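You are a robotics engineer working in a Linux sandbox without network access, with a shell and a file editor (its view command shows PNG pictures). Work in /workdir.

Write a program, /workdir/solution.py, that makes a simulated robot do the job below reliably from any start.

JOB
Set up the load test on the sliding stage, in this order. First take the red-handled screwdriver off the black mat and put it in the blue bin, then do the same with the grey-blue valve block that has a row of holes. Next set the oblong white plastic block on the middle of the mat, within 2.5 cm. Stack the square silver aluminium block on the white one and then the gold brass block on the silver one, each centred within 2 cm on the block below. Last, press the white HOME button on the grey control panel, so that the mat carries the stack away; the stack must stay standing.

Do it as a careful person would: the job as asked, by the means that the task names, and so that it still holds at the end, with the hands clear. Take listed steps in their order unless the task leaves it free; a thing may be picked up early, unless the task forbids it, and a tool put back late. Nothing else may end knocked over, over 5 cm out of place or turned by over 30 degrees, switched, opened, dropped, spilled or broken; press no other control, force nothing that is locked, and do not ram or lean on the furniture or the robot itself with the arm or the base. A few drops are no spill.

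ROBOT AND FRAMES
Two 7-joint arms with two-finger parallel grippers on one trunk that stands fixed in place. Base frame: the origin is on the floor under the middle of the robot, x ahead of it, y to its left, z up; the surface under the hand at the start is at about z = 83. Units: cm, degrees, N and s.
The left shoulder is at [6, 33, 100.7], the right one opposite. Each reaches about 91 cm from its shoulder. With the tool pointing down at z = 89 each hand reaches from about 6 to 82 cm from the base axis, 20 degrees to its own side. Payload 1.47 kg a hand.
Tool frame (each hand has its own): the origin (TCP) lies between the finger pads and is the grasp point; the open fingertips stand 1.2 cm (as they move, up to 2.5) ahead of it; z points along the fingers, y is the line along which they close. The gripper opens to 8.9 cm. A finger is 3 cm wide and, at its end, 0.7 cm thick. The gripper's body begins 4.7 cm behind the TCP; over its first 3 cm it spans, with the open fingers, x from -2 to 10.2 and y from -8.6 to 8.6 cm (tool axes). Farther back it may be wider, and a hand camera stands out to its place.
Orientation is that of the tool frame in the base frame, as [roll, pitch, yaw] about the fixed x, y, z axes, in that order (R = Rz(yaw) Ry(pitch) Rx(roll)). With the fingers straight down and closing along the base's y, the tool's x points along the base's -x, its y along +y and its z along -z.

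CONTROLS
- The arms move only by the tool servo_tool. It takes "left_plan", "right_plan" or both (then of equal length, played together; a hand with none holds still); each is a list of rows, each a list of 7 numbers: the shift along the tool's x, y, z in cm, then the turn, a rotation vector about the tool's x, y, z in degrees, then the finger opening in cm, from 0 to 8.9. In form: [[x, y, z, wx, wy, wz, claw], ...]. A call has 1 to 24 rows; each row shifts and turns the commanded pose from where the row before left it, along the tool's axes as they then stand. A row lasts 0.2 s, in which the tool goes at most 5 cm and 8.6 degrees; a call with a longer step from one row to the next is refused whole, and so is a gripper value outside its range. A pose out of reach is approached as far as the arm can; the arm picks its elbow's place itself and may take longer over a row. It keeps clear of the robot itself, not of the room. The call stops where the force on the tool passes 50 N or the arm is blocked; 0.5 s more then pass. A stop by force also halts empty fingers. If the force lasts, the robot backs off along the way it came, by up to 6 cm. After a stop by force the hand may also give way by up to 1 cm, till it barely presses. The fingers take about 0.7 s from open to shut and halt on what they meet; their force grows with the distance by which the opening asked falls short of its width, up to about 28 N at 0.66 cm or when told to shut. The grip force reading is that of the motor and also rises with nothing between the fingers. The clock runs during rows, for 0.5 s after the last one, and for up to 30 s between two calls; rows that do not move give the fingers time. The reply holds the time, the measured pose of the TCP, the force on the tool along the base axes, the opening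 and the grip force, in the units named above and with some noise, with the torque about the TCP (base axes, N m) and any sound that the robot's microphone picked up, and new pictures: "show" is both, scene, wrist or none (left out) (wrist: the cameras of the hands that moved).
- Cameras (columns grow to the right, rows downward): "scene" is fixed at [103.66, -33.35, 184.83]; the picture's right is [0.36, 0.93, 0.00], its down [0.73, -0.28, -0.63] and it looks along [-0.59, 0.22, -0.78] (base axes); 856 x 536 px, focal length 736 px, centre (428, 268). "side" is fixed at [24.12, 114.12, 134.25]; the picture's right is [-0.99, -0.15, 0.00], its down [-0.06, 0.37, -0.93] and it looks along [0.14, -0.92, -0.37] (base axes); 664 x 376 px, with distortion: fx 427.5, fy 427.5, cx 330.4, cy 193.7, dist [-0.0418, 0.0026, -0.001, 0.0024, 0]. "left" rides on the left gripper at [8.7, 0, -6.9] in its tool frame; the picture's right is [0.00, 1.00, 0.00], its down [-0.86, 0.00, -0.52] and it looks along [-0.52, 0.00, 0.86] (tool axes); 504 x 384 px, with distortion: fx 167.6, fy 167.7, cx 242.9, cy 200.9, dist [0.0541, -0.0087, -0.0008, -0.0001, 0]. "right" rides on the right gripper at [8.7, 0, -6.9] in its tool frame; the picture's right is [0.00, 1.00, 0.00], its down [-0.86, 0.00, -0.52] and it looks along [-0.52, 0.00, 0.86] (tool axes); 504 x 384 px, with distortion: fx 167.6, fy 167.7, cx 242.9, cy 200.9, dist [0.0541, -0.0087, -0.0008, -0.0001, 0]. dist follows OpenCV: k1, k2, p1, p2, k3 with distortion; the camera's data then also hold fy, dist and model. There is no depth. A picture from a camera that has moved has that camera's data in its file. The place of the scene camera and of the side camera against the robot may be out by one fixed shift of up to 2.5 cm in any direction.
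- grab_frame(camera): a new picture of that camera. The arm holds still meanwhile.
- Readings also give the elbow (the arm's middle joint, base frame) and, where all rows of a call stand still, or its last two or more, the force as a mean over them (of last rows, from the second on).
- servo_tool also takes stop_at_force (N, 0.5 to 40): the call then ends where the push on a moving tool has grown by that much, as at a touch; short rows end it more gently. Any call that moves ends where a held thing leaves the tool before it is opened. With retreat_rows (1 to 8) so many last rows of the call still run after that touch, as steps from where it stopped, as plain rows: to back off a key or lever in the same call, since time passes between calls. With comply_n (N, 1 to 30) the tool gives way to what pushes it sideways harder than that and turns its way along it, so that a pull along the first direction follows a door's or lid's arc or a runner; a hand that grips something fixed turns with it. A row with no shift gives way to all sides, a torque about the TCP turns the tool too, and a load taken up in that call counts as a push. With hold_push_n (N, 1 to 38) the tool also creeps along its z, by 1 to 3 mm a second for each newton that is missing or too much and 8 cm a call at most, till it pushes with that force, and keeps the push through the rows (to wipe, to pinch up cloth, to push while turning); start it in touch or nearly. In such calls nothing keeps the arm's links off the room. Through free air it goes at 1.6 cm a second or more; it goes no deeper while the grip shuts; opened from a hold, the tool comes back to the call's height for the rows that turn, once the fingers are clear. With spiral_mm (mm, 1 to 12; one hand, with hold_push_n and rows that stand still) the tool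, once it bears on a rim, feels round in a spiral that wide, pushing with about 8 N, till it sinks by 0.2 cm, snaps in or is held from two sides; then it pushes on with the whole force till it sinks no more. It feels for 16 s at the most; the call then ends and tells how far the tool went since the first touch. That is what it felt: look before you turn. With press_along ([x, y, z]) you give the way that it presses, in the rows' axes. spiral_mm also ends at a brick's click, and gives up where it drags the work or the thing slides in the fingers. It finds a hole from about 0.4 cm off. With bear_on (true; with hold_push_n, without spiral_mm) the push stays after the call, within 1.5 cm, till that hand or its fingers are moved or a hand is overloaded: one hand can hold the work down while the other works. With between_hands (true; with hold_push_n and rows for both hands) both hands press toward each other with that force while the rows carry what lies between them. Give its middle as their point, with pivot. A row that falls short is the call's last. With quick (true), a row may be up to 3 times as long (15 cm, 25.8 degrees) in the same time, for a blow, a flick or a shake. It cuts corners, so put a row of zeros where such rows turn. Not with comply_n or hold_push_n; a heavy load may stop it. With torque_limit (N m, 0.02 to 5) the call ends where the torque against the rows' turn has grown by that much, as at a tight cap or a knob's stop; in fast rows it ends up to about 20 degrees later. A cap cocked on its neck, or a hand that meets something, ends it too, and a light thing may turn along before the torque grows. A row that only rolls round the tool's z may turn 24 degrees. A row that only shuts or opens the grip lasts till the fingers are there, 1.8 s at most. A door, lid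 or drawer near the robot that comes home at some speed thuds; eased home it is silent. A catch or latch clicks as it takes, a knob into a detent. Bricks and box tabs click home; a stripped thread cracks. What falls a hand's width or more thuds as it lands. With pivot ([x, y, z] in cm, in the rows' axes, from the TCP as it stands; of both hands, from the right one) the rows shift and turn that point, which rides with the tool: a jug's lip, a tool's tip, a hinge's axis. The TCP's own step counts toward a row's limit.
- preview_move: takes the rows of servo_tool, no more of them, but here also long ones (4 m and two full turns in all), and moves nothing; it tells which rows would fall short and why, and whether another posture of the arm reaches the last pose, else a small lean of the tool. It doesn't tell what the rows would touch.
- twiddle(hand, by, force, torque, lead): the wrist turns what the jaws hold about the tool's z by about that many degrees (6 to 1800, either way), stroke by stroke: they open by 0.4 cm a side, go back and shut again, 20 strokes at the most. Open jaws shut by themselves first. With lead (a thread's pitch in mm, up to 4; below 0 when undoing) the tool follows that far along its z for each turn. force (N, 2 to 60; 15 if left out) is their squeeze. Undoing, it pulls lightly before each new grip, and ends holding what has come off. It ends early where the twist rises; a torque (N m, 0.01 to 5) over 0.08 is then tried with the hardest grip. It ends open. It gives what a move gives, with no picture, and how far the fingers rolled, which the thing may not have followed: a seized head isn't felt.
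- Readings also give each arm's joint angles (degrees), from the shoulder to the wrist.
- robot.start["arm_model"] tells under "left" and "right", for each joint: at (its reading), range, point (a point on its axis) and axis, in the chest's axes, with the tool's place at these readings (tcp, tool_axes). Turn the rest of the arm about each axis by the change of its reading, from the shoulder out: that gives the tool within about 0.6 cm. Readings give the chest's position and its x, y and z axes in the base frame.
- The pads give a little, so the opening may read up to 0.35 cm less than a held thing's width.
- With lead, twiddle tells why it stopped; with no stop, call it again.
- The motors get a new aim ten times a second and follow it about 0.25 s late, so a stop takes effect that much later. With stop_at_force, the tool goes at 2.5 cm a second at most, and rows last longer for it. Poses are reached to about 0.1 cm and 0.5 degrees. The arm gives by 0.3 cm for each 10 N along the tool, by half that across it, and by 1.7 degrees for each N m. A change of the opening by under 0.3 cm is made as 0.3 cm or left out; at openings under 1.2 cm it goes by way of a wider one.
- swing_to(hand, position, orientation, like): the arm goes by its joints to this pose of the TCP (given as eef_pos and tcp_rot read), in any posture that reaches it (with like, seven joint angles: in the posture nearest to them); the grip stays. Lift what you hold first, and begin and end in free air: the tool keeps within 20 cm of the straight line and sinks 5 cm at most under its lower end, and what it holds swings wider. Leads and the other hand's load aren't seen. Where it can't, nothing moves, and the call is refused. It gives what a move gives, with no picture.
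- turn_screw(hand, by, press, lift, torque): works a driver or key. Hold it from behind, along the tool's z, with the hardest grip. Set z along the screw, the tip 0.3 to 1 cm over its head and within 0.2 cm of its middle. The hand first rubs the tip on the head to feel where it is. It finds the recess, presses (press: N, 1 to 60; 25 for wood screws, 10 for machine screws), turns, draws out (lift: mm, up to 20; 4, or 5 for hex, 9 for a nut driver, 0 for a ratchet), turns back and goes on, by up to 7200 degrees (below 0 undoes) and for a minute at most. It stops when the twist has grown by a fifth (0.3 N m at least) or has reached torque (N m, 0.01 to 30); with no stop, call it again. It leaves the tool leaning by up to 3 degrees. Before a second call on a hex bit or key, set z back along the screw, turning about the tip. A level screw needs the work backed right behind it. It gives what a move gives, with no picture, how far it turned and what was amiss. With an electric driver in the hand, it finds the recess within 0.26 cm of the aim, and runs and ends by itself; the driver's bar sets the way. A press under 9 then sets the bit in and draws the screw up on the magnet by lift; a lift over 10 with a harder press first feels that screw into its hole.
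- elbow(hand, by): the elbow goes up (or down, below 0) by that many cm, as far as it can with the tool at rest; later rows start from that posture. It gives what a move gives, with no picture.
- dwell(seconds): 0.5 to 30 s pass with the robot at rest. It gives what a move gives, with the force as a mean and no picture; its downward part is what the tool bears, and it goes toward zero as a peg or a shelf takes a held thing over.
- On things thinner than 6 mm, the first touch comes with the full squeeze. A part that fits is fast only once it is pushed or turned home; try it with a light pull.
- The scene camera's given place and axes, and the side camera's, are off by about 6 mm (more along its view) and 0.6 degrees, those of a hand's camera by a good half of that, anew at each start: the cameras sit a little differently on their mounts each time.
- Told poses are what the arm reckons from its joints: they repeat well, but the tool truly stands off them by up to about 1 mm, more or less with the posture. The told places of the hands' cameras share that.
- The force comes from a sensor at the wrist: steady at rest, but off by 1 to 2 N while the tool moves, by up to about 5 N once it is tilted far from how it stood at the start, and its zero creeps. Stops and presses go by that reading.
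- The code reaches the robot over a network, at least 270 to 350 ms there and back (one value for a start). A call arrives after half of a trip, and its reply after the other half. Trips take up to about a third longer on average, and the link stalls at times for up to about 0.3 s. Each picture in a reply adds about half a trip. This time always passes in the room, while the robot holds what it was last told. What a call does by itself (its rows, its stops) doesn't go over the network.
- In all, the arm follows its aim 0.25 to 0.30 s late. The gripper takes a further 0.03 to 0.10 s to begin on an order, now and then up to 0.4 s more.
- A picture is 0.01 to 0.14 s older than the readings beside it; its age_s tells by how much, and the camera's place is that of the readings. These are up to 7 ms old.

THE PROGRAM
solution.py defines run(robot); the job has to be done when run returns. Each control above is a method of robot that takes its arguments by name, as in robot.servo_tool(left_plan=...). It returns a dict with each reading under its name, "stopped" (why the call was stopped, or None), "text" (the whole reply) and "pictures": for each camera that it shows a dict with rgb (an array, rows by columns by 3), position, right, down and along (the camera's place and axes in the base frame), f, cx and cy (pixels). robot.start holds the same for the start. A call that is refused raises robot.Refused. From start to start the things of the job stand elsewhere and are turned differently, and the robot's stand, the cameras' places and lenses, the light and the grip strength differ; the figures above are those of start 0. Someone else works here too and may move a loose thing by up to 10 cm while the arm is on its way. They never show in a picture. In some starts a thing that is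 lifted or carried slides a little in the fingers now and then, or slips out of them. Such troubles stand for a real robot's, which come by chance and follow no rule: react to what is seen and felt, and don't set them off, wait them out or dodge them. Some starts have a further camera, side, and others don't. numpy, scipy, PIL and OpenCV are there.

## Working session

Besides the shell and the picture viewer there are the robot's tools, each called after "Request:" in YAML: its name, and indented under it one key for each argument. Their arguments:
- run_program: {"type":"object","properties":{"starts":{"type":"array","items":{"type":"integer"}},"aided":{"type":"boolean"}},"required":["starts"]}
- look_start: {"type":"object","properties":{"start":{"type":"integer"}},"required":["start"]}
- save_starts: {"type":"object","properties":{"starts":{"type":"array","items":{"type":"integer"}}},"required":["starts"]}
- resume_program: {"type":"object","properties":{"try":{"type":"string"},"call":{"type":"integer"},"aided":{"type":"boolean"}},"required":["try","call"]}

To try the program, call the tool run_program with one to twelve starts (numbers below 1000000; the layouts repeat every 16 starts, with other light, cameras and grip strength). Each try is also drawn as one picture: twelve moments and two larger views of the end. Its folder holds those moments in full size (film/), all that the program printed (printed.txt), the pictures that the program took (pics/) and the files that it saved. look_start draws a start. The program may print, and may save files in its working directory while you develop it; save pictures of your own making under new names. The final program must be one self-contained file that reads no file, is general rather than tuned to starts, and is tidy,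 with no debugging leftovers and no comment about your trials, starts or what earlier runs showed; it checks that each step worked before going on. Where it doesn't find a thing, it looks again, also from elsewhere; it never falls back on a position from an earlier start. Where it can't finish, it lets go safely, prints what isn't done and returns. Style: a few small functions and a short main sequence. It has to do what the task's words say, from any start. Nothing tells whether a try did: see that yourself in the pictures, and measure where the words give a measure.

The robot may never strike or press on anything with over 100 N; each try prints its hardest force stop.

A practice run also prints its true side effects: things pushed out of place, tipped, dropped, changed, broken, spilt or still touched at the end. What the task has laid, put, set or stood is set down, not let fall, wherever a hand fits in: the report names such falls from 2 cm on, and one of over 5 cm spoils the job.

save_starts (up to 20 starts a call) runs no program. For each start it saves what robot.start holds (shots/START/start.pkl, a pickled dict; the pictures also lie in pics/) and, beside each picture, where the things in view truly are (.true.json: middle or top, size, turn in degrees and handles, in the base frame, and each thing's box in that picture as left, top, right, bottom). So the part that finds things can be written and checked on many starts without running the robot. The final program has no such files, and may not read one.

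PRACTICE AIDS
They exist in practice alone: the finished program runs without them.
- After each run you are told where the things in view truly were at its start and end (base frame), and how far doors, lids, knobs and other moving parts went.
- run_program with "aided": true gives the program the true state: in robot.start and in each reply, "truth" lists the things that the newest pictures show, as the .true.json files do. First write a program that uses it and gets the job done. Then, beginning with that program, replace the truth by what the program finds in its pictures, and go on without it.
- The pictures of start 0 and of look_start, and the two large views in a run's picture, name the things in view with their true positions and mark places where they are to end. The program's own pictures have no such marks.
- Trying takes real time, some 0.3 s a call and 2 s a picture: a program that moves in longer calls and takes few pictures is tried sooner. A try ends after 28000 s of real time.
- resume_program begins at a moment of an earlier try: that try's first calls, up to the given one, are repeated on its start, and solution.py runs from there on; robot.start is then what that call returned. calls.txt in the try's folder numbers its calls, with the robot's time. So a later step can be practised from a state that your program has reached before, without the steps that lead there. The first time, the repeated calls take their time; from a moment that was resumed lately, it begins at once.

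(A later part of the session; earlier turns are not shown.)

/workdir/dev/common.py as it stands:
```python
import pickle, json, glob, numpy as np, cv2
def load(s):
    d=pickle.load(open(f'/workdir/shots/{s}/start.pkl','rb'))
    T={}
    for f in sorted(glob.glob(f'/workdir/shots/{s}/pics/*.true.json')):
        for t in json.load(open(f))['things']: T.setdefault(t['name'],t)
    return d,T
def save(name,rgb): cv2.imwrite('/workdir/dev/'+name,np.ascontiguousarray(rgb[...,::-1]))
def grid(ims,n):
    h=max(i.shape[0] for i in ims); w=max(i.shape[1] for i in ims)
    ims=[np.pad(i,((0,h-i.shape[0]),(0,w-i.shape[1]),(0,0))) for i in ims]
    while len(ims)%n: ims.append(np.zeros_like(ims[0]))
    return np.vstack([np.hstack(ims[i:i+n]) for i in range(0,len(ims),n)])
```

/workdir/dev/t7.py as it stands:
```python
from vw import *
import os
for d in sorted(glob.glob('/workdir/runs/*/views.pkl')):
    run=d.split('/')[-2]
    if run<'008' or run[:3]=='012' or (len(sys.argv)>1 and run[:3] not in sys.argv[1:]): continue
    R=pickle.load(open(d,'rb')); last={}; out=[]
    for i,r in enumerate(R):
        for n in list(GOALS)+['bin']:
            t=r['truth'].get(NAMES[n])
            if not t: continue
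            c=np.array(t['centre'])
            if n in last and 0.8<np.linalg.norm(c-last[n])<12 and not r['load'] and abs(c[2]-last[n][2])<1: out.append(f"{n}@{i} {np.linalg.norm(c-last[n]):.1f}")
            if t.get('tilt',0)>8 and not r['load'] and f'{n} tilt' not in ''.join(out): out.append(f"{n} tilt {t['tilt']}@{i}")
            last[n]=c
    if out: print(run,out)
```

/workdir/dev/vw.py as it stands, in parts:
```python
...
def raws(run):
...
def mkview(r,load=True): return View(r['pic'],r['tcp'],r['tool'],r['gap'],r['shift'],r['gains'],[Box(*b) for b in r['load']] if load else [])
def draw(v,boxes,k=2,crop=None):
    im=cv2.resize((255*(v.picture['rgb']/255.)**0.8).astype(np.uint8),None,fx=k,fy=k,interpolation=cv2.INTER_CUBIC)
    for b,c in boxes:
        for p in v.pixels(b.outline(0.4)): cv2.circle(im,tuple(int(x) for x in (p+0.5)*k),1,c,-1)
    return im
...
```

Request:
run_program:
  starts: [110,307,312,306,311,316,317,313]
  aided: true

```text
start 110: the program ran to its end; ended at 554 s after 153 calls; force stops 0; side effects: none; picture: runs/016_start110/film.png
truly, at the start (base frame, cm): screwdriver middle [66.5, 16.2, 92.6], turned -90.0 degrees; parts bin middle [29.5, 44.5, 86.7], turned -178.0 degrees; valve block middle [56.5, 18.2, 93.5], turned -90.0 degrees; nylon test block middle [43.8, -14.8, 85.0], turned 2.0 degrees; black mat top [64.5, 26.2, 91.5], turned -90.0 degrees; aluminium test block middle [31.0, 21.0, 85.0], turned -124.0 degrees; brass test block middle [53.7, 1.2, 84.7], turned -127.0 degrees; home button middle [27.0, -37.0, 89.6], slid to -0.0 (shut 0.0, open 0.4); teach button middle [32.0, -28.0, 89.6], slid to -0.0 (shut 0.0, open 0.4); jog left button middle [27.0, -28.0, 89.6], slid to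 -0.0 (shut 0.0, open 0.4); recall button middle [32.0, -32.5, 89.6], slid to -0.0 (shut 0.0, open 0.4); jog right button middle [27.0, -32.5, 89.6], slid to -0.0 (shut 0.0, open 0.4); reset button middle [32.0, -37.0, 89.6], slid to -0.0 (shut 0.0, open 0.4)
truly, at the end (base frame, cm): screwdriver middle [30.0, 44.0, 84.5], turned -61.0 degrees; parts bin middle [29.5, 44.5, 86.7], turned -178.0 degrees; valve block middle [29.1, 39.5, 85.4], turned -54.0 degrees; nylon test block middle [64.4, 74.5, 93.5], turned 90.0 degrees; black mat top [64.5, 74.2, 91.5], turned -90.0 degrees; aluminium test block middle [64.4, 74.3, 97.5], turned -90.0 degrees; brass test block middle [64.5, 74.1, 101.2], turned -89.0 degrees; home button middle [27.0, -37.0, 89.6], slid to -0.0 (shut 0.0, open 0.4); emergency stop middle [28.0, -48.0, 91.1], slid to 0.0 (shut 0.0, open 0.8); speed selector middle [32.2, -42.2, 90.1], turned to 0.0 degrees (shut 0.0, open 60.0); stage power switch middle [37.2, -48.0, 90.1], turned to 60.0 degrees (shut 0.0, open 60.0); cycle button middle [27.0, -41.5, 89.6], slid to -0.0 (shut 0.0, open 0.4); reset button middle [32.0, -37.0, 89.6], slid to -0.0 (shut 0.0, open 0.4); recall button middle [32.0, -32.5, 89.6], slid to -0.0 (shut 0.0, open 0.4); jog right button middle [27.0, -32.5, 89.6], slid to -0.0 (shut 0.0, open 0.4); stage control panel plug middle [36.8, -69.0, 93.0], turned -90.0 degrees
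truly, parts that move: home button slides from 0 (shut) to 4 (open) mm: -0 at the start, -0 to 3.3 on the way, -0 at the end; teach button slides from 0 (shut) to 4 (open) mm: -0 at the start, -0 to -0 on the way, -0 at the end; jog left button slides from 0 (shut) to 4 (open) mm: -0 at the start, -0 to -0 on the way, -0 at the end; recall button slides from 0 (shut) to 4 (open) mm: -0 at the start, -0 to -0 on the way, -0 at the end; jog right button slides from 0 (shut) to 4 (open) mm: -0 at the start, -0 to -0 on the way, -0 at the end; reset button slides from 0 (shut) to 4 (open) mm: -0 at the start, -0 to -0 on the way, -0 at the end; speed selector turns from 0 (shut) to 60 (open) degrees: 0 at the start, 0 to 0 on the way, 0 at the end; cycle button slides from 0 (shut) to 4 (open) mm: -0 at the start, -0 to -0 on the way, -0 at the end
Looking again: the silver slipped out of the fingers
Looking again: the brass slipped out of the fingers

start 307: the program ran to its end; ended at 529 s after 141 calls; force stops 0; side effects: none; picture: runs/016_start307/film.png
truly, at the start (base frame, cm): screwdriver middle [66.5, 16.2, 92.6], turned -90.0 degrees; parts bin middle [33.7, 50.4, 86.7], turned 63.0 degrees; valve block middle [56.5, 18.2, 93.5], turned -90.0 degrees; nylon test block middle [42.7, -12.0, 85.0], turned 46.0 degrees; black mat top [64.5, 26.2, 91.5], turned -90.0 degrees; aluminium test block middle [55.6, 27.5, 85.0], turned -86.0 degrees; brass test block middle [34.0, -7.7, 84.7], turned 35.0 degrees; home button middle [27.0, -37.0, 89.6], slid to -0.0 (shut 0.0, open 0.4); teach button middle [32.0, -28.0, 89.6], slid to -0.0 (shut 0.0, open 0.4); jog left button middle [27.0, -28.0, 89.6], slid to -0.0 (shut 0.0, open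 0.4); recall button middle [32.0, -32.5, 89.6], slid to -0.0 (shut 0.0, open 0.4); jog right button middle [27.0, -32.5, 89.6], slid to -0.0 (shut 0.0, open 0.4); reset button middle [32.0, -37.0, 89.6], slid to -0.0 (shut 0.0, open 0.4); 8 mm hex key middle [55.5, -6.0, 83.8], turned -88.0 degrees; speed selector middle [32.2, -42.2, 90.1], turned to 0.0 degrees (shut 0.0, open 60.0); hex key holder middle [58.4, -9.6, 84.2], turned -88.0 degrees
truly, at the end (base frame, cm): screwdriver middle [33.2, 48.8, 84.5], turned -52.0 degrees; parts bin middle [33.7, 50.4, 86.7], turned 63.0 degrees; valve block middle [38.1, 49.4, 85.4], turned -58.0 degrees; nylon test block middle [64.7, 74.6, 93.5], turned 90.0 degrees; black mat top [64.6, 74.2, 91.5], turned -90.0 degrees; aluminium test block middle [64.6, 74.4, 97.5], turned -91.0 degrees; brass test block middle [64.5, 74.1, 101.2], turned 0.0 degrees; home button middle [27.0, -37.0, 89.6], slid to -0.0 (shut 0.0, open 0.4); emergency stop middle [28.0, -48.0, 91.1], slid to 0.0 (shut 0.0, open 0.8); speed selector middle [32.2, -42.2, 90.1], turned to 0.0 degrees (shut 0.0, open 60.0); stage power switch middle [37.2, -48.0, 90.1], turned to 60.0 degrees (shut 0.0, open 60.0); cycle button middle [27.0, -41.5, 89.6], slid to -0.0 (shut 0.0, open 0.4); reset button middle [32.0, -37.0, 89.6], slid to -0.0 (shut 0.0, open 0.4); recall button middle [32.0, -32.5, 89.6], slid to -0.0 (shut 0.0, open 0.4); jog right button middle [27.0, -32.5, 89.6], slid to -0.0 (shut 0.0, open 0.4); stage control panel plug middle [36.7, -69.0, 93.0], turned -90.0 degrees
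truly, parts that move: home button slides from 0 (shut) to 4 (open) mm: -0 at the start, -0 to 3.3 on the way, -0 at the end; teach button slides from 0 (shut) to 4 (open) mm: -0 at the start, -0 to -0 on the way, -0 at the end; jog left button slides from 0 (shut) to 4 (open) mm: -0 at the start, -0 to -0 on the way, -0 at the end; recall button slides from 0 (shut) to 4 (open) mm: -0 at the start, -0 to -0 on the way, -0 at the end; jog right button slides from 0 (shut) to 4 (open) mm: -0 at the start, -0 to -0 on the way, -0 at the end; reset button slides from 0 (shut) to 4 (open) mm: -0 at the start, -0 to -0 on the way, -0 at the end; speed selector turns from 0 (shut) to 60 (open) degrees: 0 at the start, 0 to 0 on the way, 0 at the end; cycle button slides from 0 (shut) to 4 (open) mm: -0 at the start, -0 to -0 on the way, -0 at the end

start 312: the program ran to its end; ended at 634 s after 171 calls; force stops 0; side effects: none; picture: runs/016_start312/film.png
truly, at the start (base frame, cm): screwdriver middle [66.5, 16.2, 92.6], turned -90.0 degrees; parts bin middle [44.8, 27.8, 86.7], turned -108.0 degrees; valve block middle [56.5, 18.2, 93.5], turned -90.0 degrees; nylon test block middle [24.9, -15.4, 85.0], turned 50.0 degrees; black mat top [64.5, 26.2, 91.5], turned -90.0 degrees; aluminium test block middle [49.0, 5.2, 85.0], turned -59.0 degrees; brass test block middle [36.1, -17.6, 84.7], turned -121.0 degrees; home button middle [27.0, -37.0, 89.6], slid to -0.0 (shut 0.0, open 0.4); teach button middle [32.0, -28.0, 89.6], slid to -0.0 (shut 0.0, open 0.4); jog left button middle [27.0, -28.0, 89.6], slid to -0.0 (shut 0.0, open 0.4); recall button middle [32.0, -32.5, 89.6], slid to -0.0 (shut 0.0, open 0.4); jog right button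 middle [27.0, -32.5, 89.6], slid to -0.0 (shut 0.0, open 0.4); reset button middle [32.0, -37.0, 89.6], slid to -0.0 (shut 0.0, open 0.4); speed selector middle [32.2, -42.2, 90.1], turned to 0.0 degrees (shut 0.0, open 60.0); cycle button middle [27.0, -41.5, 89.6], slid to -0.0 (shut 0.0, open 0.4); emergency stop middle [28.0, -48.0, 91.1], slid to 0.0 (shut 0.0, open 0.8)
truly, at the end (base frame, cm): screwdriver middle [45.6, 27.4, 84.5], turned 10.0 degrees; parts bin middle [44.8, 27.6, 86.7], turned -108.0 degrees; valve block middle [41.2, 30.8, 85.4], turned -168.0 degrees; nylon test block middle [64.7, 74.0, 93.5], turned 90.0 degrees; black mat top [64.5, 74.2, 91.5], turned -90.0 degrees; aluminium test block middle [64.9, 73.8, 97.5], turned 0.0 degrees; brass test block middle [64.8, 74.0, 101.2], turned -90.0 degrees; home button middle [27.0, -37.0, 89.6], slid to -0.0 (shut 0.0, open 0.4); emergency stop middle [28.0, -48.0, 91.1], slid to 0.0 (shut 0.0, open 0.8); speed selector middle [32.2, -42.2, 90.1], turned to 0.0 degrees (shut 0.0, open 60.0); stage power switch middle [37.2, -48.0, 90.1], turned to 60.0 degrees (shut 0.0, open 60.0); cycle button middle [27.0, -41.5, 89.6], slid to -0.0 (shut 0.0, open 0.4); reset button middle [32.0, -37.0, 89.6], slid to -0.0 (shut 0.0, open 0.4); recall button middle [32.0, -32.5, 89.6], slid to -0.0 (shut 0.0, open 0.4); jog right button middle [27.0, -32.5, 89.6], slid to -0.0 (shut 0.0, open 0.4); stage control panel plug middle [36.7, -69.0, 93.0], turned -90.0 degrees
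truly, parts that move: home button slides from 0 (shut) to 4 (open) mm: -0 at the start, -0 to 3.3 on the way, -0 at the end; teach button slides from 0 (shut) to 4 (open) mm: -0 at the start, -0 to -0 on the way, -0 at the end; jog left button slides from 0 (shut) to 4 (open) mm: -0 at the start, -0 to -0 on the way, -0 at the end; recall button slides from 0 (shut) to 4 (open) mm: -0 at the start, -0 to -0 on the way, -0 at the end; jog right button slides from 0 (shut) to 4 (open) mm: -0 at the start, -0 to -0 on the way, -0 at the end; reset button slides from 0 (shut) to 4 (open) mm: -0 at the start, -0 to -0 on the way, -0 at the end; speed selector turns from 0 (shut) to 60 (open) degrees: 0 at the start, 0 to 0 on the way, 0 at the end; cycle button slides from 0 (shut) to 4 (open) mm: -0 at the start, -0 to -0 on the way, -0 at the end
Looking again: the silver slipped out of the fingers
Looking again: the brass slipped out of the fingers
Looking again: the fingers did not close on the brass

start 306: the program ran to its end; ended at 426 s after 122 calls; force stops 0; side effects: none; picture: runs/016_start306/film.png
truly, at the start (base frame, cm): screwdriver middle [71.5, 16.2, 92.6], turned -90.0 degrees; parts bin middle [49.5, 52.3, 86.7], turned 121.0 degrees; valve block middle [61.5, 18.2, 93.5], turned -90.0 degrees; nylon test block middle [46.8, 5.0, 85.0], turned 101.0 degrees; black mat top [69.5, 26.2, 91.5], turned -90.0 degrees; aluminium test block middle [53.4, 24.5, 85.0], turned -158.0 degrees; brass test block middle [60.8, 7.8, 84.7], turned 61.0 degrees; home button middle [32.0, -37.0, 89.6], slid to -0.0 (shut 0.0, open 0.4); teach button middle [37.0, -28.0, 89.6], slid to -0.0 (shut 0.0, open 0.4); jog left button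 middle [32.0, -28.0, 89.6], slid to -0.0 (shut 0.0, open 0.4); recall button middle [37.0, -32.5, 89.6], slid to -0.0 (shut 0.0, open 0.4); jog right button middle [32.0, -32.5, 89.6], slid to -0.0 (shut 0.0, open 0.4); reset button middle [37.0, -37.0, 89.6], slid to -0.0 (shut 0.0, open 0.4); 8 mm hex key middle [60.5, -6.0, 83.8], turned -88.0 degrees; 7 mm hex key middle [61.0, -6.9, 83.8], turned -88.0 degrees; hex key holder middle [63.4, -9.6, 84.2], turned -88.0 degrees
truly, at the end (base frame, cm): screwdriver middle [48.7, 53.2, 84.5], turned -176.0 degrees; parts bin middle [49.5, 52.3, 86.7], turned 121.0 degrees; valve block middle [46.3, 49.1, 85.4], turned 180.0 degrees; nylon test block middle [69.6, 74.8, 93.5], turned 90.0 degrees; black mat top [69.5, 74.2, 91.5], turned -90.0 degrees; aluminium test block middle [69.8, 75.2, 97.5], turned -180.0 degrees; brass test block middle [70.0, 75.6, 101.2], turned 0.0 degrees; home button middle [32.0, -37.0, 89.6], slid to -0.0 (shut 0.0, open 0.4); emergency stop middle [33.0, -48.0, 91.1], slid to 0.0 (shut 0.0, open 0.8); cycle button middle [32.0, -41.5, 89.6], slid to -0.0 (shut 0.0, open 0.4); speed selector middle [37.2, -42.2, 90.1], turned to 0.0 degrees (shut 0.0, open 60.0); stage power switch middle [42.2, -48.0, 90.1], turned to 60.0 degrees (shut 0.0, open 60.0); reset button middle [37.0, -37.0, 89.6], slid to -0.0 (shut 0.0, open 0.4); jog right button middle [32.0, -32.5, 89.6], slid to -0.0 (shut 0.0, open 0.4); recall button middle [37.0, -32.5, 89.6], slid to -0.0 (shut 0.0, open 0.4); stage control panel plug middle [41.7, -69.0, 93.0], turned -90.0 degrees
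truly, parts that move: home button slides from 0 (shut) to 4 (open) mm: -0 at the start, -0 to 3.3 on the way, -0 at the end; teach button slides from 0 (shut) to 4 (open) mm: -0 at the start, -0 to -0 on the way, -0 at the end; jog left button slides from 0 (shut) to 4 (open) mm: -0 at the start, -0 to -0 on the way, -0 at the end; recall button slides from 0 (shut) to 4 (open) mm: -0 at the start, -0 to -0 on the way, -0 at the end; jog right button slides from 0 (shut) to 4 (open) mm: -0 at the start, -0 to -0 on the way, -0 at the end; reset button slides from 0 (shut) to 4 (open) mm: -0 at the start, -0 to -0 on the way, -0 at the end; speed selector turns from 0 (shut) to 60 (open) degrees: 0 at the start, 0 to 0 on the way, 0 at the end; cycle button slides from 0 (shut) to 4 (open) mm: -0 at the start, -0 to -0 on the way, -0 at the end

start 311: the program ran to its end; ended at 496 s after 143 calls; force stops 0; side effects: none; picture: runs/016_start311/film.png
truly, at the start (base frame, cm): screwdriver middle [66.5, 16.2, 92.6], turned -90.0 degrees; parts bin middle [43.3, 41.4, 86.7], turned -84.0 degrees; valve block middle [56.5, 18.2, 93.5], turned -90.0 degrees; nylon test block middle [42.1, -21.7, 85.0], turned -56.0 degrees; black mat top [64.5, 26.2, 91.5], turned -90.0 degrees; aluminium test block middle [49.7, 12.8, 85.0], turned -161.0 degrees; brass test block middle [30.4, -7.3, 84.7], turned -121.0 degrees; home button middle [27.0, -37.0, 89.6], slid to -0.0 (shut 0.0, open 0.4); teach button middle [32.0, -28.0, 89.6], slid to -0.0 (shut 0.0, open 0.4); jog left button middle [27.0, -28.0, 89.6], slid to -0.0 (shut 0.0, open 0.4); recall button middle [32.0, -32.5, 89.6], slid to -0.0 (shut 0.0, open 0.4); jog right button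 middle [27.0, -32.5, 89.6], slid to -0.0 (shut 0.0, open 0.4); reset button middle [32.0, -37.0, 89.6], slid to -0.0 (shut 0.0, open 0.4); speed selector middle [32.2, -42.2, 90.1], turned to 0.0 degrees (shut 0.0, open 60.0); cycle button middle [27.0, -41.5, 89.6], slid to -0.0 (shut 0.0, open 0.4)
truly, at the end (base frame, cm): screwdriver middle [43.9, 42.7, 84.5], turned 31.0 degrees; parts bin middle [43.4, 41.2, 86.7], turned -84.0 degrees; valve block middle [47.4, 39.6, 85.4], turned 179.0 degrees; nylon test block middle [64.5, 74.1, 93.5], turned -92.0 degrees; black mat top [64.5, 74.2, 91.5], turned -90.0 degrees; aluminium test block middle [64.4, 74.0, 97.5], turned 179.0 degrees; brass test block middle [64.6, 74.3, 101.2], turned -91.0 degrees; home button middle [27.0, -37.0, 89.6], slid to -0.0 (shut 0.0, open 0.4); emergency stop middle [28.0, -48.0, 91.1], slid to 0.0 (shut 0.0, open 0.8); speed selector middle [32.2, -42.2, 90.1], turned to 0.0 degrees (shut 0.0, open 60.0); stage power switch middle [37.2, -48.0, 90.1], turned to 60.0 degrees (shut 0.0, open 60.0); cycle button middle [27.0, -41.5, 89.6], slid to -0.0 (shut 0.0, open 0.4); reset button middle [32.0, -37.0, 89.6], slid to -0.0 (shut 0.0, open 0.4); recall button middle [32.0, -32.5, 89.6], slid to -0.0 (shut 0.0, open 0.4); jog right button middle [27.0, -32.5, 89.6], slid to -0.0 (shut 0.0, open 0.4); stage control panel plug middle [36.7, -69.0, 93.0], turned -90.0 degrees
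truly, parts that move: home button slides from 0 (shut) to 4 (open) mm: -0 at the start, -0 to 3.2 on the way, -0 at the end; teach button slides from 0 (shut) to 4 (open) mm: -0 at the start, -0 to -0 on the way, -0 at the end; jog left button slides from 0 (shut) to 4 (open) mm: -0 at the start, -0 to -0 on the way, -0 at the end; recall button slides from 0 (shut) to 4 (open) mm: -0 at the start, -0 to -0 on the way, -0 at the end; jog right button slides from 0 (shut) to 4 (open) mm: -0 at the start, -0 to -0 on the way, -0 at the end; reset button slides from 0 (shut) to 4 (open) mm: -0 at the start, -0 to -0 on the way, -0 at the end; speed selector turns from 0 (shut) to 60 (open) degrees: 0 at the start, 0 to 0 on the way, 0 at the end; cycle button slides from 0 (shut) to 4 (open) mm: -0 at the start, -0 to -0 on the way, -0 at the end
Looking again: the fingers did not close on the screwdriver

start 316: the program ran to its end; ended at 480 s after 132 calls; force stops 0; side effects: none; picture: runs/016_start316/film.png
truly, at the start (base frame, cm): screwdriver middle [71.5, 11.2, 92.6], turned -90.0 degrees; parts bin middle [51.1, 42.3, 86.7], turned -136.0 degrees; valve block middle [61.5, 13.2, 93.5], turned -90.0 degrees; nylon test block middle [52.0, -28.6, 85.0], turned 12.0 degrees; black mat top [69.5, 21.2, 91.5], turned -90.0 degrees; aluminium test block middle [46.8, -8.8, 85.0], turned -146.0 degrees; brass test block middle [43.1, 12.1, 84.7], turned 76.0 degrees; home button middle [32.0, -42.0, 89.6], slid to -0.0 (shut 0.0, open 0.4); teach button middle [37.0, -33.0, 89.6], slid to -0.0 (shut 0.0, open 0.4); jog left button middle [32.0, -33.0, 89.6], slid to -0.0 (shut 0.0, open 0.4); recall button middle [37.0, -37.5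, 89.6], slid to -0.0 (shut 0.0, open 0.4); jog right button middle [32.0, -37.5, 89.6], slid to -0.0 (shut 0.0, open 0.4); reset button middle [37.0, -42.0, 89.6], slid to -0.0 (shut 0.0, open 0.4); linear stage middle [69.8, 51.4, 86.7], turned -90.0 degrees; cycle button middle [32.0, -46.5, 89.6], slid to -0.0 (shut 0.0, open 0.4); speed selector middle [37.2, -47.2, 90.1], turned to 0.0 degrees (shut 0.0, open 60.0)
truly, at the end (base frame, cm): screwdriver middle [51.6, 42.0, 84.5], turned -75.0 degrees; parts bin middle [51.2, 42.4, 86.7], turned -136.0 degrees; valve block middle [47.0, 45.0, 85.4], turned -76.0 degrees; nylon test block middle [69.4, 68.9, 93.5], turned 91.0 degrees; black mat top [69.5, 69.2, 91.5], turned -90.0 degrees; aluminium test block middle [69.6, 69.0, 97.5], turned -90.0 degrees; brass test block middle [69.9, 68.9, 101.2], turned 90.0 degrees; home button middle [32.0, -42.0, 89.6], slid to -0.0 (shut 0.0, open 0.4); emergency stop middle [33.0, -53.0, 91.1], slid to 0.0 (shut 0.0, open 0.8); cycle button middle [32.0, -46.5, 89.6], slid to -0.0 (shut 0.0, open 0.4); speed selector middle [37.2, -47.2, 90.1], turned to 0.0 degrees (shut 0.0, open 60.0); reset button middle [37.0, -42.0, 89.6], slid to -0.0 (shut 0.0, open 0.4); jog right button middle [32.0, -37.5, 89.6], slid to -0.0 (shut 0.0, open 0.4); stage power switch middle [42.2, -53.0, 90.1], turned to 60.0 degrees (shut 0.0, open 60.0); recall button middle [37.0, -37.5, 89.6], slid to -0.0 (shut 0.0, open 0.4); jog left button middle [32.0, -33.0, 89.6], slid to -0.0 (shut 0.0, open 0.4)
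truly, parts that move: home button slides from 0 (shut) to 4 (open) mm: -0 at the start, -0 to 3.3 on the way, -0 at the end; teach button slides from 0 (shut) to 4 (open) mm: -0 at the start, -0 to -0 on the way, -0 at the end; jog left button slides from 0 (shut) to 4 (open) mm: -0 at the start, -0 to -0 on the way, -0 at the end; recall button slides from 0 (shut) to 4 (open) mm: -0 at the start, -0 to -0 on the way, -0 at the end; jog right button slides from 0 (shut) to 4 (open) mm: -0 at the start, -0 to -0 on the way, -0 at the end; reset button slides from 0 (shut) to 4 (open) mm: -0 at the start, -0 to -0 on the way, -0 at the end; cycle button slides from 0 (shut) to 4 (open) mm: -0 at the start, -0 to -0 on the way, -0 at the end; speed selector turns from 0 (shut) to 60 (open) degrees: 0 at the start, 0 to 0 on the way, 0 at the end
Looking again: a pose was out of reach

start 317: the program ran to its end; ended at 438 s after 129 calls; force stops 0; side effects: none; picture: runs/016_start317/film.png
truly, at the start (base frame, cm): screwdriver middle [66.5, 21.2, 92.6], turned -90.0 degrees; parts bin middle [30.0, 47.2, 86.7], turned -37.0 degrees; valve block middle [56.5, 23.2, 93.5], turned -90.0 degrees; nylon test block middle [30.9, -15.2, 85.0], turned -90.0 degrees; black mat top [64.5, 31.2, 91.5], turned -90.0 degrees; aluminium test block middle [37.7, 2.6, 85.0], turned 64.0 degrees; brass test block middle [65.8, 9.6, 84.7], turned -72.0 degrees; home button middle [27.0, -32.0, 89.6], slid to -0.0 (shut 0.0, open 0.4); teach button middle [32.0, -23.0, 89.6], slid to -0.0 (shut 0.0, open 0.4); jog left button middle [27.0, -23.0, 89.6], slid to -0.0 (shut 0.0, open 0.4); recall button middle [32.0, -27.5, 89.6], slid to -0.0 (shut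 0.0, open 0.4); jog right button middle [27.0, -27.5, 89.6], slid to -0.0 (shut 0.0, open 0.4); reset button middle [32.0, -32.0, 89.6], slid to -0.0 (shut 0.0, open 0.4); speed selector middle [32.2, -37.2, 90.1], turned to 0.0 degrees (shut 0.0, open 60.0); cycle button middle [27.0, -36.5, 89.6], slid to -0.0 (shut 0.0, open 0.4); hex key holder middle [58.4, -4.6, 84.2], turned -88.0 degrees
truly, at the end (base frame, cm): screwdriver middle [30.2, 46.1, 84.5], turned -98.0 degrees; parts bin middle [30.0, 47.2, 86.7], turned -37.0 degrees; valve block middle [26.5, 44.6, 85.4], turned 79.0 degrees; nylon test block middle [64.6, 78.9, 93.5], turned -90.0 degrees; black mat top [64.5, 79.2, 91.5], turned -90.0 degrees; aluminium test block middle [64.6, 78.7, 97.5], turned 0.0 degrees; brass test block middle [64.7, 78.4, 101.2], turned -90.0 degrees; home button middle [27.0, -32.0, 89.6], slid to -0.0 (shut 0.0, open 0.4); emergency stop middle [28.0, -43.0, 91.1], slid to 0.0 (shut 0.0, open 0.8); stage power switch middle [37.2, -43.0, 90.1], turned to 60.0 degrees (shut 0.0, open 60.0); speed selector middle [32.2, -37.2, 90.1], turned to 0.0 degrees (shut 0.0, open 60.0); stage control panel plug middle [36.7, -64.0, 93.0], turned -90.0 degrees; cycle button middle [27.0, -36.5, 89.6], slid to -0.0 (shut 0.0, open 0.4); reset button middle [32.0, -32.0, 89.6], slid to -0.0 (shut 0.0, open 0.4); stage control panel cord middle [32.1, -57.8, 84.4]; recall button middle [32.0, -27.5, 89.6], slid to -0.0 (shut 0.0, open 0.4)
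truly, parts that move: home button slides from 0 (shut) to 4 (open) mm: -0 at the start, -0 to 3.3 on the way, -0 at the end; teach button slides from 0 (shut) to 4 (open) mm: -0 at the start, -0 to -0 on the way, -0 at the end; jog left button slides from 0 (shut) to 4 (open) mm: -0 at the start, -0 to -0 on the way, -0 at the end; recall button slides from 0 (shut) to 4 (open) mm: -0 at the start, -0 to -0 on the way, -0 at the end; jog right button slides from 0 (shut) to 4 (open) mm: -0 at the start, -0 to -0 on the way, -0 at the end; reset button slides from 0 (shut) to 4 (open) mm: -0 at the start, -0 to -0 on the way, -0 at the end; speed selector turns from 0 (shut) to 60 (open) degrees: 0 at the start, 0 to 0 on the way, 0 at the end; cycle button slides from 0 (shut) to 4 (open) mm: -0 at the start, -0 to -0 on the way, -0 at the end

start 313: the program ran to its end; ended at 1145 s after 277 calls; force stops 0; side effects: screwdriver was let fall 3 cm into its place; picture: runs/016_start313/film.png
truly, at the start (base frame, cm): screwdriver middle [71.5, 21.2, 92.6], turned -90.0 degrees; parts bin middle [49.9, 39.2, 86.7], turned 172.0 degrees; valve block middle [61.5, 23.2, 93.5], turned -90.0 degrees; nylon test block middle [28.2, -7.5, 85.0], turned 67.0 degrees; black mat top [69.5, 31.2, 91.5], turned -90.0 degrees; aluminium test block middle [48.6, 1.7, 85.0], turned 86.0 degrees; brass test block middle [57.9, 10.6, 84.7], turned -20.0 degrees; home button middle [32.0, -32.0, 89.6], slid to -0.0 (shut 0.0, open 0.4); jog left button middle [32.0, -23.0, 89.6], slid to -0.0 (shut 0.0, open 0.4); teach button middle [37.0, -23.0, 89.6], slid to -0.0 (shut 0.0, open 0.4); jog right button middle [32.0, -27.5, 89.6], slid to -0.0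 (shut 0.0, open 0.4); recall button middle [37.0, -27.5, 89.6], slid to -0.0 (shut 0.0, open 0.4); reset button middle [37.0, -32.0, 89.6], slid to -0.0 (shut 0.0, open 0.4)
truly, at the end (base frame, cm): screwdriver middle [49.6, 39.8, 84.5], turned -67.0 degrees; parts bin middle [49.5, 39.3, 86.7], turned 174.0 degrees; valve block middle [47.7, 34.7, 85.4], turned -41.0 degrees; nylon test block middle [69.9, 79.3, 93.5], turned 91.0 degrees; black mat top [69.5, 79.2, 91.5], turned -90.0 degrees; aluminium test block middle [69.9, 79.1, 97.5], turned 90.0 degrees; brass test block middle [69.4, 78.9, 101.2], turned -63.0 degrees; home button middle [32.0, -32.0, 89.6], slid to -0.0 (shut 0.0, open 0.4); emergency stop middle [33.0, -43.0, 91.1], slid to 0.0 (shut 0.0, open 0.8); cycle button middle [32.0, -36.5, 89.6], slid to -0.0 (shut 0.0, open 0.4); speed selector middle [37.2, -37.2, 90.1], turned to 0.0 degrees (shut 0.0, open 60.0); stage power switch middle [42.2, -43.0, 90.1], turned to 60.0 degrees (shut 0.0, open 60.0); stage control panel plug middle [41.7, -64.0, 93.0], turned -90.0 degrees; reset button middle [37.0, -32.0, 89.6], slid to -0.0 (shut 0.0, open 0.4); jog right button middle [32.0, -27.5, 89.6], slid to -0.0 (shut 0.0, open 0.4); stage control panel cord middle [37.1, -57.8, 84.4]
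truly, parts that move: home button slides from 0 (shut) to 4 (open) mm: -0 at the start, -0 to 3.4 on the way, -0 at the end; jog left button slides from 0 (shut) to 4 (open) mm: -0 at the start, -0 to -0 on the way, -0 at the end; teach button slides from 0 (shut) to 4 (open) mm: -0 at the start, -0 to -0 on the way, -0 at the end; jog right button slides from 0 (shut) to 4 (open) mm: -0 at the start, -0 to -0 on the way, -0 at the end; recall button slides from 0 (shut) to 4 (open) mm: -0 at the start, -0 to -0 on the way, -0 at the end; reset button slides from 0 (shut) to 4 (open) mm: -0 at the start, -0 to -0 on the way, -0 at the end; speed selector turns from 0 (shut) to 60 (open) degrees: 0 at the start, 0 to 0 on the way, 0 at the end; emergency stop slides from 0 (shut) to 8 (open) mm: 0 at the start, 0 to 0 on the way, 0 at the end
Looking again: the screwdriver did not come to rest where it should
Looking again: the screwdriver did not come to rest where it should
Looking again: the screwdriver did not come to rest where it should
Looking again: the screwdriver did not come to rest where it should
Looking again: the screwdriver did not come to rest where it should
Looking again: the screwdriver did not come to rest where it should
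Looking again: the hand met something
Looking again: the valve did not come to rest where it should
Looking again: the silver slipped out of the fingers
Looking again: the silver slipped out of the fingers
```

```bash
cd /workdir/runs/; grep -E "stop:|plan_set_down|check_grip|^\S+ take|plan_grip" 016_start313/log.txt | sed 's/(left hand): the force on the tool changed by as much as//; s/  */ /g' | cut -c1-140 | head -42; cd ../dev; python t7.py 016 | sed "s/, 'white@[0-9]* [0-9.]*', 'silver.*//"
```

```text
[117] plan_grip left screwdriver 0.36 [ 0. -1.2 1.78] [92.25 0.01] back [-0.19 4.97 3.36] open 5.8 (2s)
[117] plan_grip left screwdriver 0.42 [-0. -1.01 1.74] [90.9 -0.16] back [-0.08 5.01 3.39] open 4.6 (2s)
[135] take screwdriver gap 2.48 F 28.0 (3s)
[135] plan_set_down screwdriver 2.37 rest [ 47.64 36.4 87.32 236.12 -0.4 ] low [ -0.11 -0.16 2.47 0. -24.26] (10s)
[151] check_grip [0. 0. 0.] held [-0.98 -0. 1.69] err [-0.04 0.07 -2.03] -0 (0s)
[158] stop: 10 [ 47.56 36.35 88.26 236.27 -5.5 ] F [ 0.2 -0.6 1.3] gap 2.34
[186] plan_set_down screwdriver 2.79 rest [ 47.94 42.57 87.28 108.08 -0.4 ] low [ 0.25 -0.76 2.79 0. -28.04] (8s)
[206] check_grip [0. 0. 0.] held [-0.98 -0. 1.69] err [ 0.22 -0.75 -3.17] 0 (0s)
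[214] stop: 12 [ 48.01 42.44 88.44 108.19 -7.5 ] F [ 0. 0. -1.] gap 2.17
[244] plan_set_down screwdriver 3.19 rest [ 47.52 36.23 87.4 240.4 -0.4 ] low [ 2.23 3.92 2.84 0. -30.5 ] (8s)
[261] check_grip [0. 0. 0.] held [-0.98 -0. 1.69] err [ 0.44 0.91 -2.82] -1 (0s)
[265] stop: 15 [ 49.82 40.22 91.73 240.2 -31. ] F [ 0. -0.1 -0.9] gap 2.17
[293] plan_set_down screwdriver 3.36 rest [ 47.95 42.69 87.39 109.5 -0.4 ] low [ -0.09 0.25 2.8 0. -29.78] (9s)
[312] check_grip [0. 0. 0.] held [-0.98 -0. 1.69] err [ 0.3 -1.01 -2.53] 0 (0s)
[316] stop: 16 [ 47.77 43.02 91.85 109.3 -30.2 ] F [-0.1 0.1 -1.2] gap 2.17
[345] plan_set_down screwdriver 3.67 rest [ 47.92 35.98 87.4 280.35 -0.4 ] low [-0.11 0.59 4.57 0. 23.09] (8s)
[362] check_grip [0. 0. 0.] held [-0.98 -0. 1.69] err [-0.07 0.55 1.47] 0 (0s)
[371] stop: 20 [ 47.94 35.9 88.33 280.31 3.8 ] F [ 0.1 -0.1 -1.3] gap 2.17
[401] plan_set_down screwdriver 3.80 rest [ 47.57 36.42 87.4 233.26 -0.4 ] low [-1.12 -1.5 6.47 0. 32.76] (8s)
[418] check_grip [0. 0. 0.] held [-0.98 -0. 1.69] err [0.67 0.81 2.7 ] 0 (0s)
[431] stop: 9 w [ 47.63 36.39 88.17 233.4 1.4 ] F [ 0.2 0.1 -1.3] gap 2.17
[461] plan_set_down screwdriver 5.29 rest [ 47.62 36.04 87.38 278.16 -0.4 ] low [ -0.23 1.59 1.88 0. -17.9 ] (9s)
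[480] check_grip [0. 0. 0.] held [-0.98 -0. 1.69] err [-0.11 0.31 -1.11] -0 (0s)
[486] stop: 1 w [ 47.52 37.64 89.42 278.14 -18.4 ] F [0.2 0.5 2.5] gap 1.47
[488] stop: 3 (left hand): the held thing left the tool; the commanded p [ 47.4 37.71 92.84 278.06 -18.1 ] F [ 0.3 0.2 -0.7] gap 0.0
[531] plan_grip left valve 0.08 [-0. 0.1 1.72] [90.21 -0.65] back [-0. 0.77 5.95] open 5.8 (2s)
[531] plan_grip left valve 0.08 [-0. -0.04 1.82] [89.4 4.71] back [-0.01 -1.27 5.88] open 5.8 (2s)
[547] take valve gap 2.8 F 28.1 (2s)
[547] plan_set_down valve 1.26 rest [ 51.9 43.82 88.19 178.01 4.6 ] low [-2.27 0.08 0.87 0. 9.48] (5s)
[557] check_grip [-0.51 0.02 -0.38] held [-0.24 -0. 2.26] err [-0.35 0.07 -0.42] -1 (0s)
[561] stop: 12 [ 50. 43.89 92.27 178.02 14.1 ] F [ 0.5 -0.1 -2.7] gap 2.8
[588] plan_set_down valve 0.29 rest [ 32.7 5.98 87.25 163.81 3.21] low [0. 0. 1.3 0. 0. ] (2s)
[604] check_grip [-0.07 0.02 -0.56] held [-0.27 0. 2.83] err [-0.39 0.19 -0.5 ] -0 (0s)
[609] stop: 10 [ 32.75 5.94 87.42 163.4 2.8 ] F [ 0.3 0.1 -2.6] gap 2.8
[618] plan_grip left screwdriver 9.35 [ 1.64 -1.06 3.5 ] [315.03 4.35] back [-0.89 0.89 12.68] open 8.9 (14s)
[618] plan_grip right screwdriver 15.62 [-0.5 -1.22 3.4 ] [266.19 -35.53] back [-0.2 -3.08 10.84] open 8.9 (14s)
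[618] plan_grip left screwdriver 8.81 [ 2.16 -1.5 3.49] [315.94 5.37] back [-1.05 1.01 13.7 ] open 8.0 (12s)
[654] plan_grip left screwdriver 5.88 [ 0.16 -2.49 3.46] [93.6 -0.26] back [-0.12 1.96 13.53] open 3.5 (15s)
[680] plan_grip left screwdriver 6.83 [ 0.28 -2.41 3.46] [96.66 10.52] back [-0.03 0.24 13.45] open 3.6 (15s)
[711] take screwdriver gap 2.48 F 27.9 (43s)
[711] plan_set_down screwdriver 1.95 rest [ 47.86 45.31 89.17 291.53 10.7 ] low [ 0.05 -0.13 6.57 0. -26.47] (6s)
[727] check_grip [0. 0. 0.] held [-1.71 0. 3.85] err [ 0.11 -0.34 -1.87] 1 (0s)
016_start110 ['silver@24 6.6'
016_start306 ['white@20 6.6'
016_start307 ['white@37 6.2', 'silver@37 6.2', 'brass@37 6.2']
016_start311 ['screwdriver@13 7.2'
016_start312 ['silver@25 2.9', 'brass@34 1.6', 'brass@39 7.7'
016_start313 ['screwdriver tilt 62@38', 'valve@55 5.6', 'silver@65 1.4'
016_start316 ['screwdriver@18 0.9'
016_start317 ['valve@11 9.9'
```

```bash
cd /workdir/runs/; f() { sed 's/(left hand): the force on the tool changed by as much as//; s/  */ /g' | cut -c1-150; }; echo 311; grep -A7 -m1 "plan_grip left screw" 016_start311/log.txt | f; echo 316; grep -A6 -m1 "plan_grip left white" 016_start316/log.txt | f; echo 312; grep -E "brass|stop" 016_start312/log.txt | tail -22 | head -14 | f
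```

```text
311
[117] plan_grip left screwdriver 0.34 [ 0.01 -1.3 1.77] [93.59 -0.31] back [ 0.11 -1.75 6.24] open 5.9 (2s)
[117] plan_grip left screwdriver 0.37 [-0.01 -0.82 1.77] [92.8 -0.51] back [-0.48 9.86 6.18] open 5.8 (2s)
[126] view 12 left [ 65. 30. 101. 93. -1.] [-40. 38. 64. 78. -34. 84. -65.] el 122.0
[126] see screwdriver n=1 1.61 [-0.11 0.19 0. ] -0 | 0.09 [-18.1 -17.01 -8.5 ] 82
[148] view 13 left [ 63. 28. 107. 56. 13.] [-42. 32. 73. 80. -43. 88. -95.] el 125.0
[155] view 14 left [ 41. 7. 116. 25. 4.] [-59. 24. 117. 93. -26. 97. -99.] el 128.0
[167] view 15 left [ 39. 21. 102. 25. 25.] [ 24. -37. 6. 146. -20. 57. -116.] el 127.0
[167] see mat n=3 1.10 [-0.01 0.02 0. ] -1 | 0.42 [3.04 0.28 0. ] -0
316
[234] plan_grip left white 0.56 [-0.06 1.05 1.06] [ 93.36 -29.58] back [-0.44 7.42 4.29] open 8.1 (5s)
[234] plan_grip left white 0.59 [-0.09 1.2 1.16] [ 94.25 -32.5 ] back [-0.39 5.24 9.55] open 7.8 (4s)
[253] view 20 left [ 47. -18. 98. 7. 12.] [ 38. 34. 24. 73. -26. 72. -108.] el 123.0
[259] view 21 left [ 35. -13. 106. 33. 13.] [ 43. 15. 25. 84. -19. 85. -78.] el 128.0
[270] view 22 left [ 58. 30. 112. 200. -0.] [ 12. 10. -10. 80. 2. 90. 23.] el 129.0
[270] see mat n=3 1.14 [ 0.43 -0.04 0. ] -0 | 0.65 [-3.05 -0.04 0. ] 0
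[270] see bin n=3 1.36 [ 0.44 -0.1 0.05] -0 | 0.04 [-4.39 -0.13 0.05] 90
312
[400] stop: 10 [64.85 25.45 98.49 90. 0.7 ] F [-0.1 0.3 -2.4] gap 5.0
[413] see brass n=1 1.00 [ 0.06 -0.1 0.05] 1 | 0.23 [-0.71 -3.55 0.05] 30
[413] plan_grip left brass 0.16 [0.14 0.26 1.3 ] [61.8 -3.05] back [ 0.1 0.19 10.49] open 6.9 (5s)
[413] plan_grip left brass 0.16 [0.16 0.27 1.12] [238.91 -0.02] back [0.6 0.99 5.96] open 7.1 (5s)
[430] see brass n=1 0.90 [0.03 0.01 0.05] 2 | -0.00 [-8.54 9.9 0.05] 29
[437] stop: 5 (left hand): the held thing left the tool; the commanded p [ 36.97 -16.4 91.8 238.8 0.2 ] F [-0.3 0.5 -0.3] gap 2.48
[460] see brass n=3 1.06 [0.04 0. 0.05] 1 | 0.47 [27.04 6.45 0.05] 29
[475] see brass n=1 1.26 [0.07 0.01 0.05] -1 | 0.17 [-0.74 -2.48 0.05] 23
[475] plan_grip left brass 0.15 [-0.01 -0.01 1.26] [241.33 -1.69] back [1.14 2.08 9.44] open 7.0 (5s)
[475] plan_grip left brass 0.14 [0.03 0.05 1.19] [239.25 -1.64] back [0.26 0.44 7.13] open 7.0 (5s)
[490] see brass n=1 1.11 [ 0.05 -0. 0.05] 1 | -0.04 [-9.87 10.41 0.05] 26
[523] see brass n=3 0.88 [-0.05 0.04 0.05] 2 | 0.07 [-6.19 4.69 0.05] 8
[534] see brass n=1 1.19 [-0.04 -0.03 0.05] 0 | 0.19 [7.12 7.57 0.05] 23
[534] plan_grip left brass 0.17 [0.16 0.3 1.32] [241.42 6.83] back [1.09 2. 6.39] open 7.1 (5s)
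```

```bash
cd /workdir/runs/; grep -nE "see screwdriver|view" 016_start313/log.txt | awk -F'[][]' '$2>=486 && $2<=620' | sed 's/  */ /g' | cut -c1-110; cd ../dev; python - <<'E'
from vw import *
R=raws('016_start313')
for i in (38,40,42,43,44,45,46): print(i,R[i]['t'],R[i]['truth']['screwdriver']['centre'],R[i]['truth']['screwdriver']['yaw'],R[i]['truth']['screwdriver'].get('foot_top_z'))
ims=[draw(mkview(R[i]),[(b,(255,0,255)) for b in mkview(R[i]).load],k=1.1) for i in (13,17,38,43)]
save('z.png',grid(ims,2))
E
```

```text
117:[495] view 38 left [ 42. 42. 101. 281. 17.] [ -3. -19. -18. 128. 12. 72. 77.] el 130.0
118:[503] view 39 left [ 48. 31. 106. 211. 2.] [ 11. -10. -9. 113. 0. 79. 33.] el 130.0
119:[515] view 40 left [ 27. 17. 111. 3. 3.] [ 58. -43. -11. 129. -10. 93. -128.] el 126.0
126:[515] see screwdriver n=3 1.02 [-0.29 -0.2 -3.6 ] 5 | 0.17 [ 23.87 -19.94 4.9 ] 169
128:[531] view 41 left [ 56. 27. 104. 55. 2.] [ 40. 4. -34. 102. 1. 74. -119.] el 130.0
132:[539] view 42 left [ 61. 22. 101. 90. 5.] [ 43. 22. -37. 86. 8. 77. -84.] el 126.0
136:[557] view 43 left [ 50. 44. 97. 178. 14.] [ 40. 13. -57. 106. 6. 81. -22.] el 129.0
139:[571] view 44 left [ 47. 44. 103. 223. 16.] [ 42. 5. -63. 102. 10. 90. 19.] el 130.0
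140:[579] view 45 left [ 40. 42. 102. 308. 14.] [ 18. -35. -34. 136. -6. 67. 118.] el 127.0
141:[588] view 46 left [ 63. 21. 107. 194. -3.] [ 36. 22. -32. 76. 11. 83. 19.] el 126.0
144:[588] see screwdriver n=3 0.86 [-0.48 0.05 -3.6 ] 13 | -0.00 [ 8.59 -16.75 4.9 ] -9
149:[604] view 47 left [ 33. 6. 92. 164. 4.] [ 63. -12. -18. 137. -2. 57. 31.] el 130.0
152:[618] view 48 left [ 46. 31. 98. 173. 16.] [ 41. 0. -37. 113. -1. 83. -3.] el 130.0
153:[618] see screwdriver n=1 0.96 [-1.1 2.44 -3.6 ] 12 | 0.09 [16.03 -7.26 4.9 ] -107
38 495.4 [46.7, 42.6, 87.7] 99.0 [82.6, 92.9]
40 515.1 [46.7, 42.6, 87.7] 99.0 [82.6, 92.9]
42 539.0 [46.7, 42.6, 87.7] 99.0 [82.6, 92.9]
43 557.0 [46.7, 42.6, 87.7] 99.0 [82.6, 92.9]
44 571.1 [46.7, 42.7, 87.7] 99.0 [82.6, 92.9]
45 579.4 [46.7, 42.7, 87.7] 99.0 [82.6, 92.9]
46 588.5 [46.7, 42.7, 87.7] 99.0 [82.6, 92.9]
```

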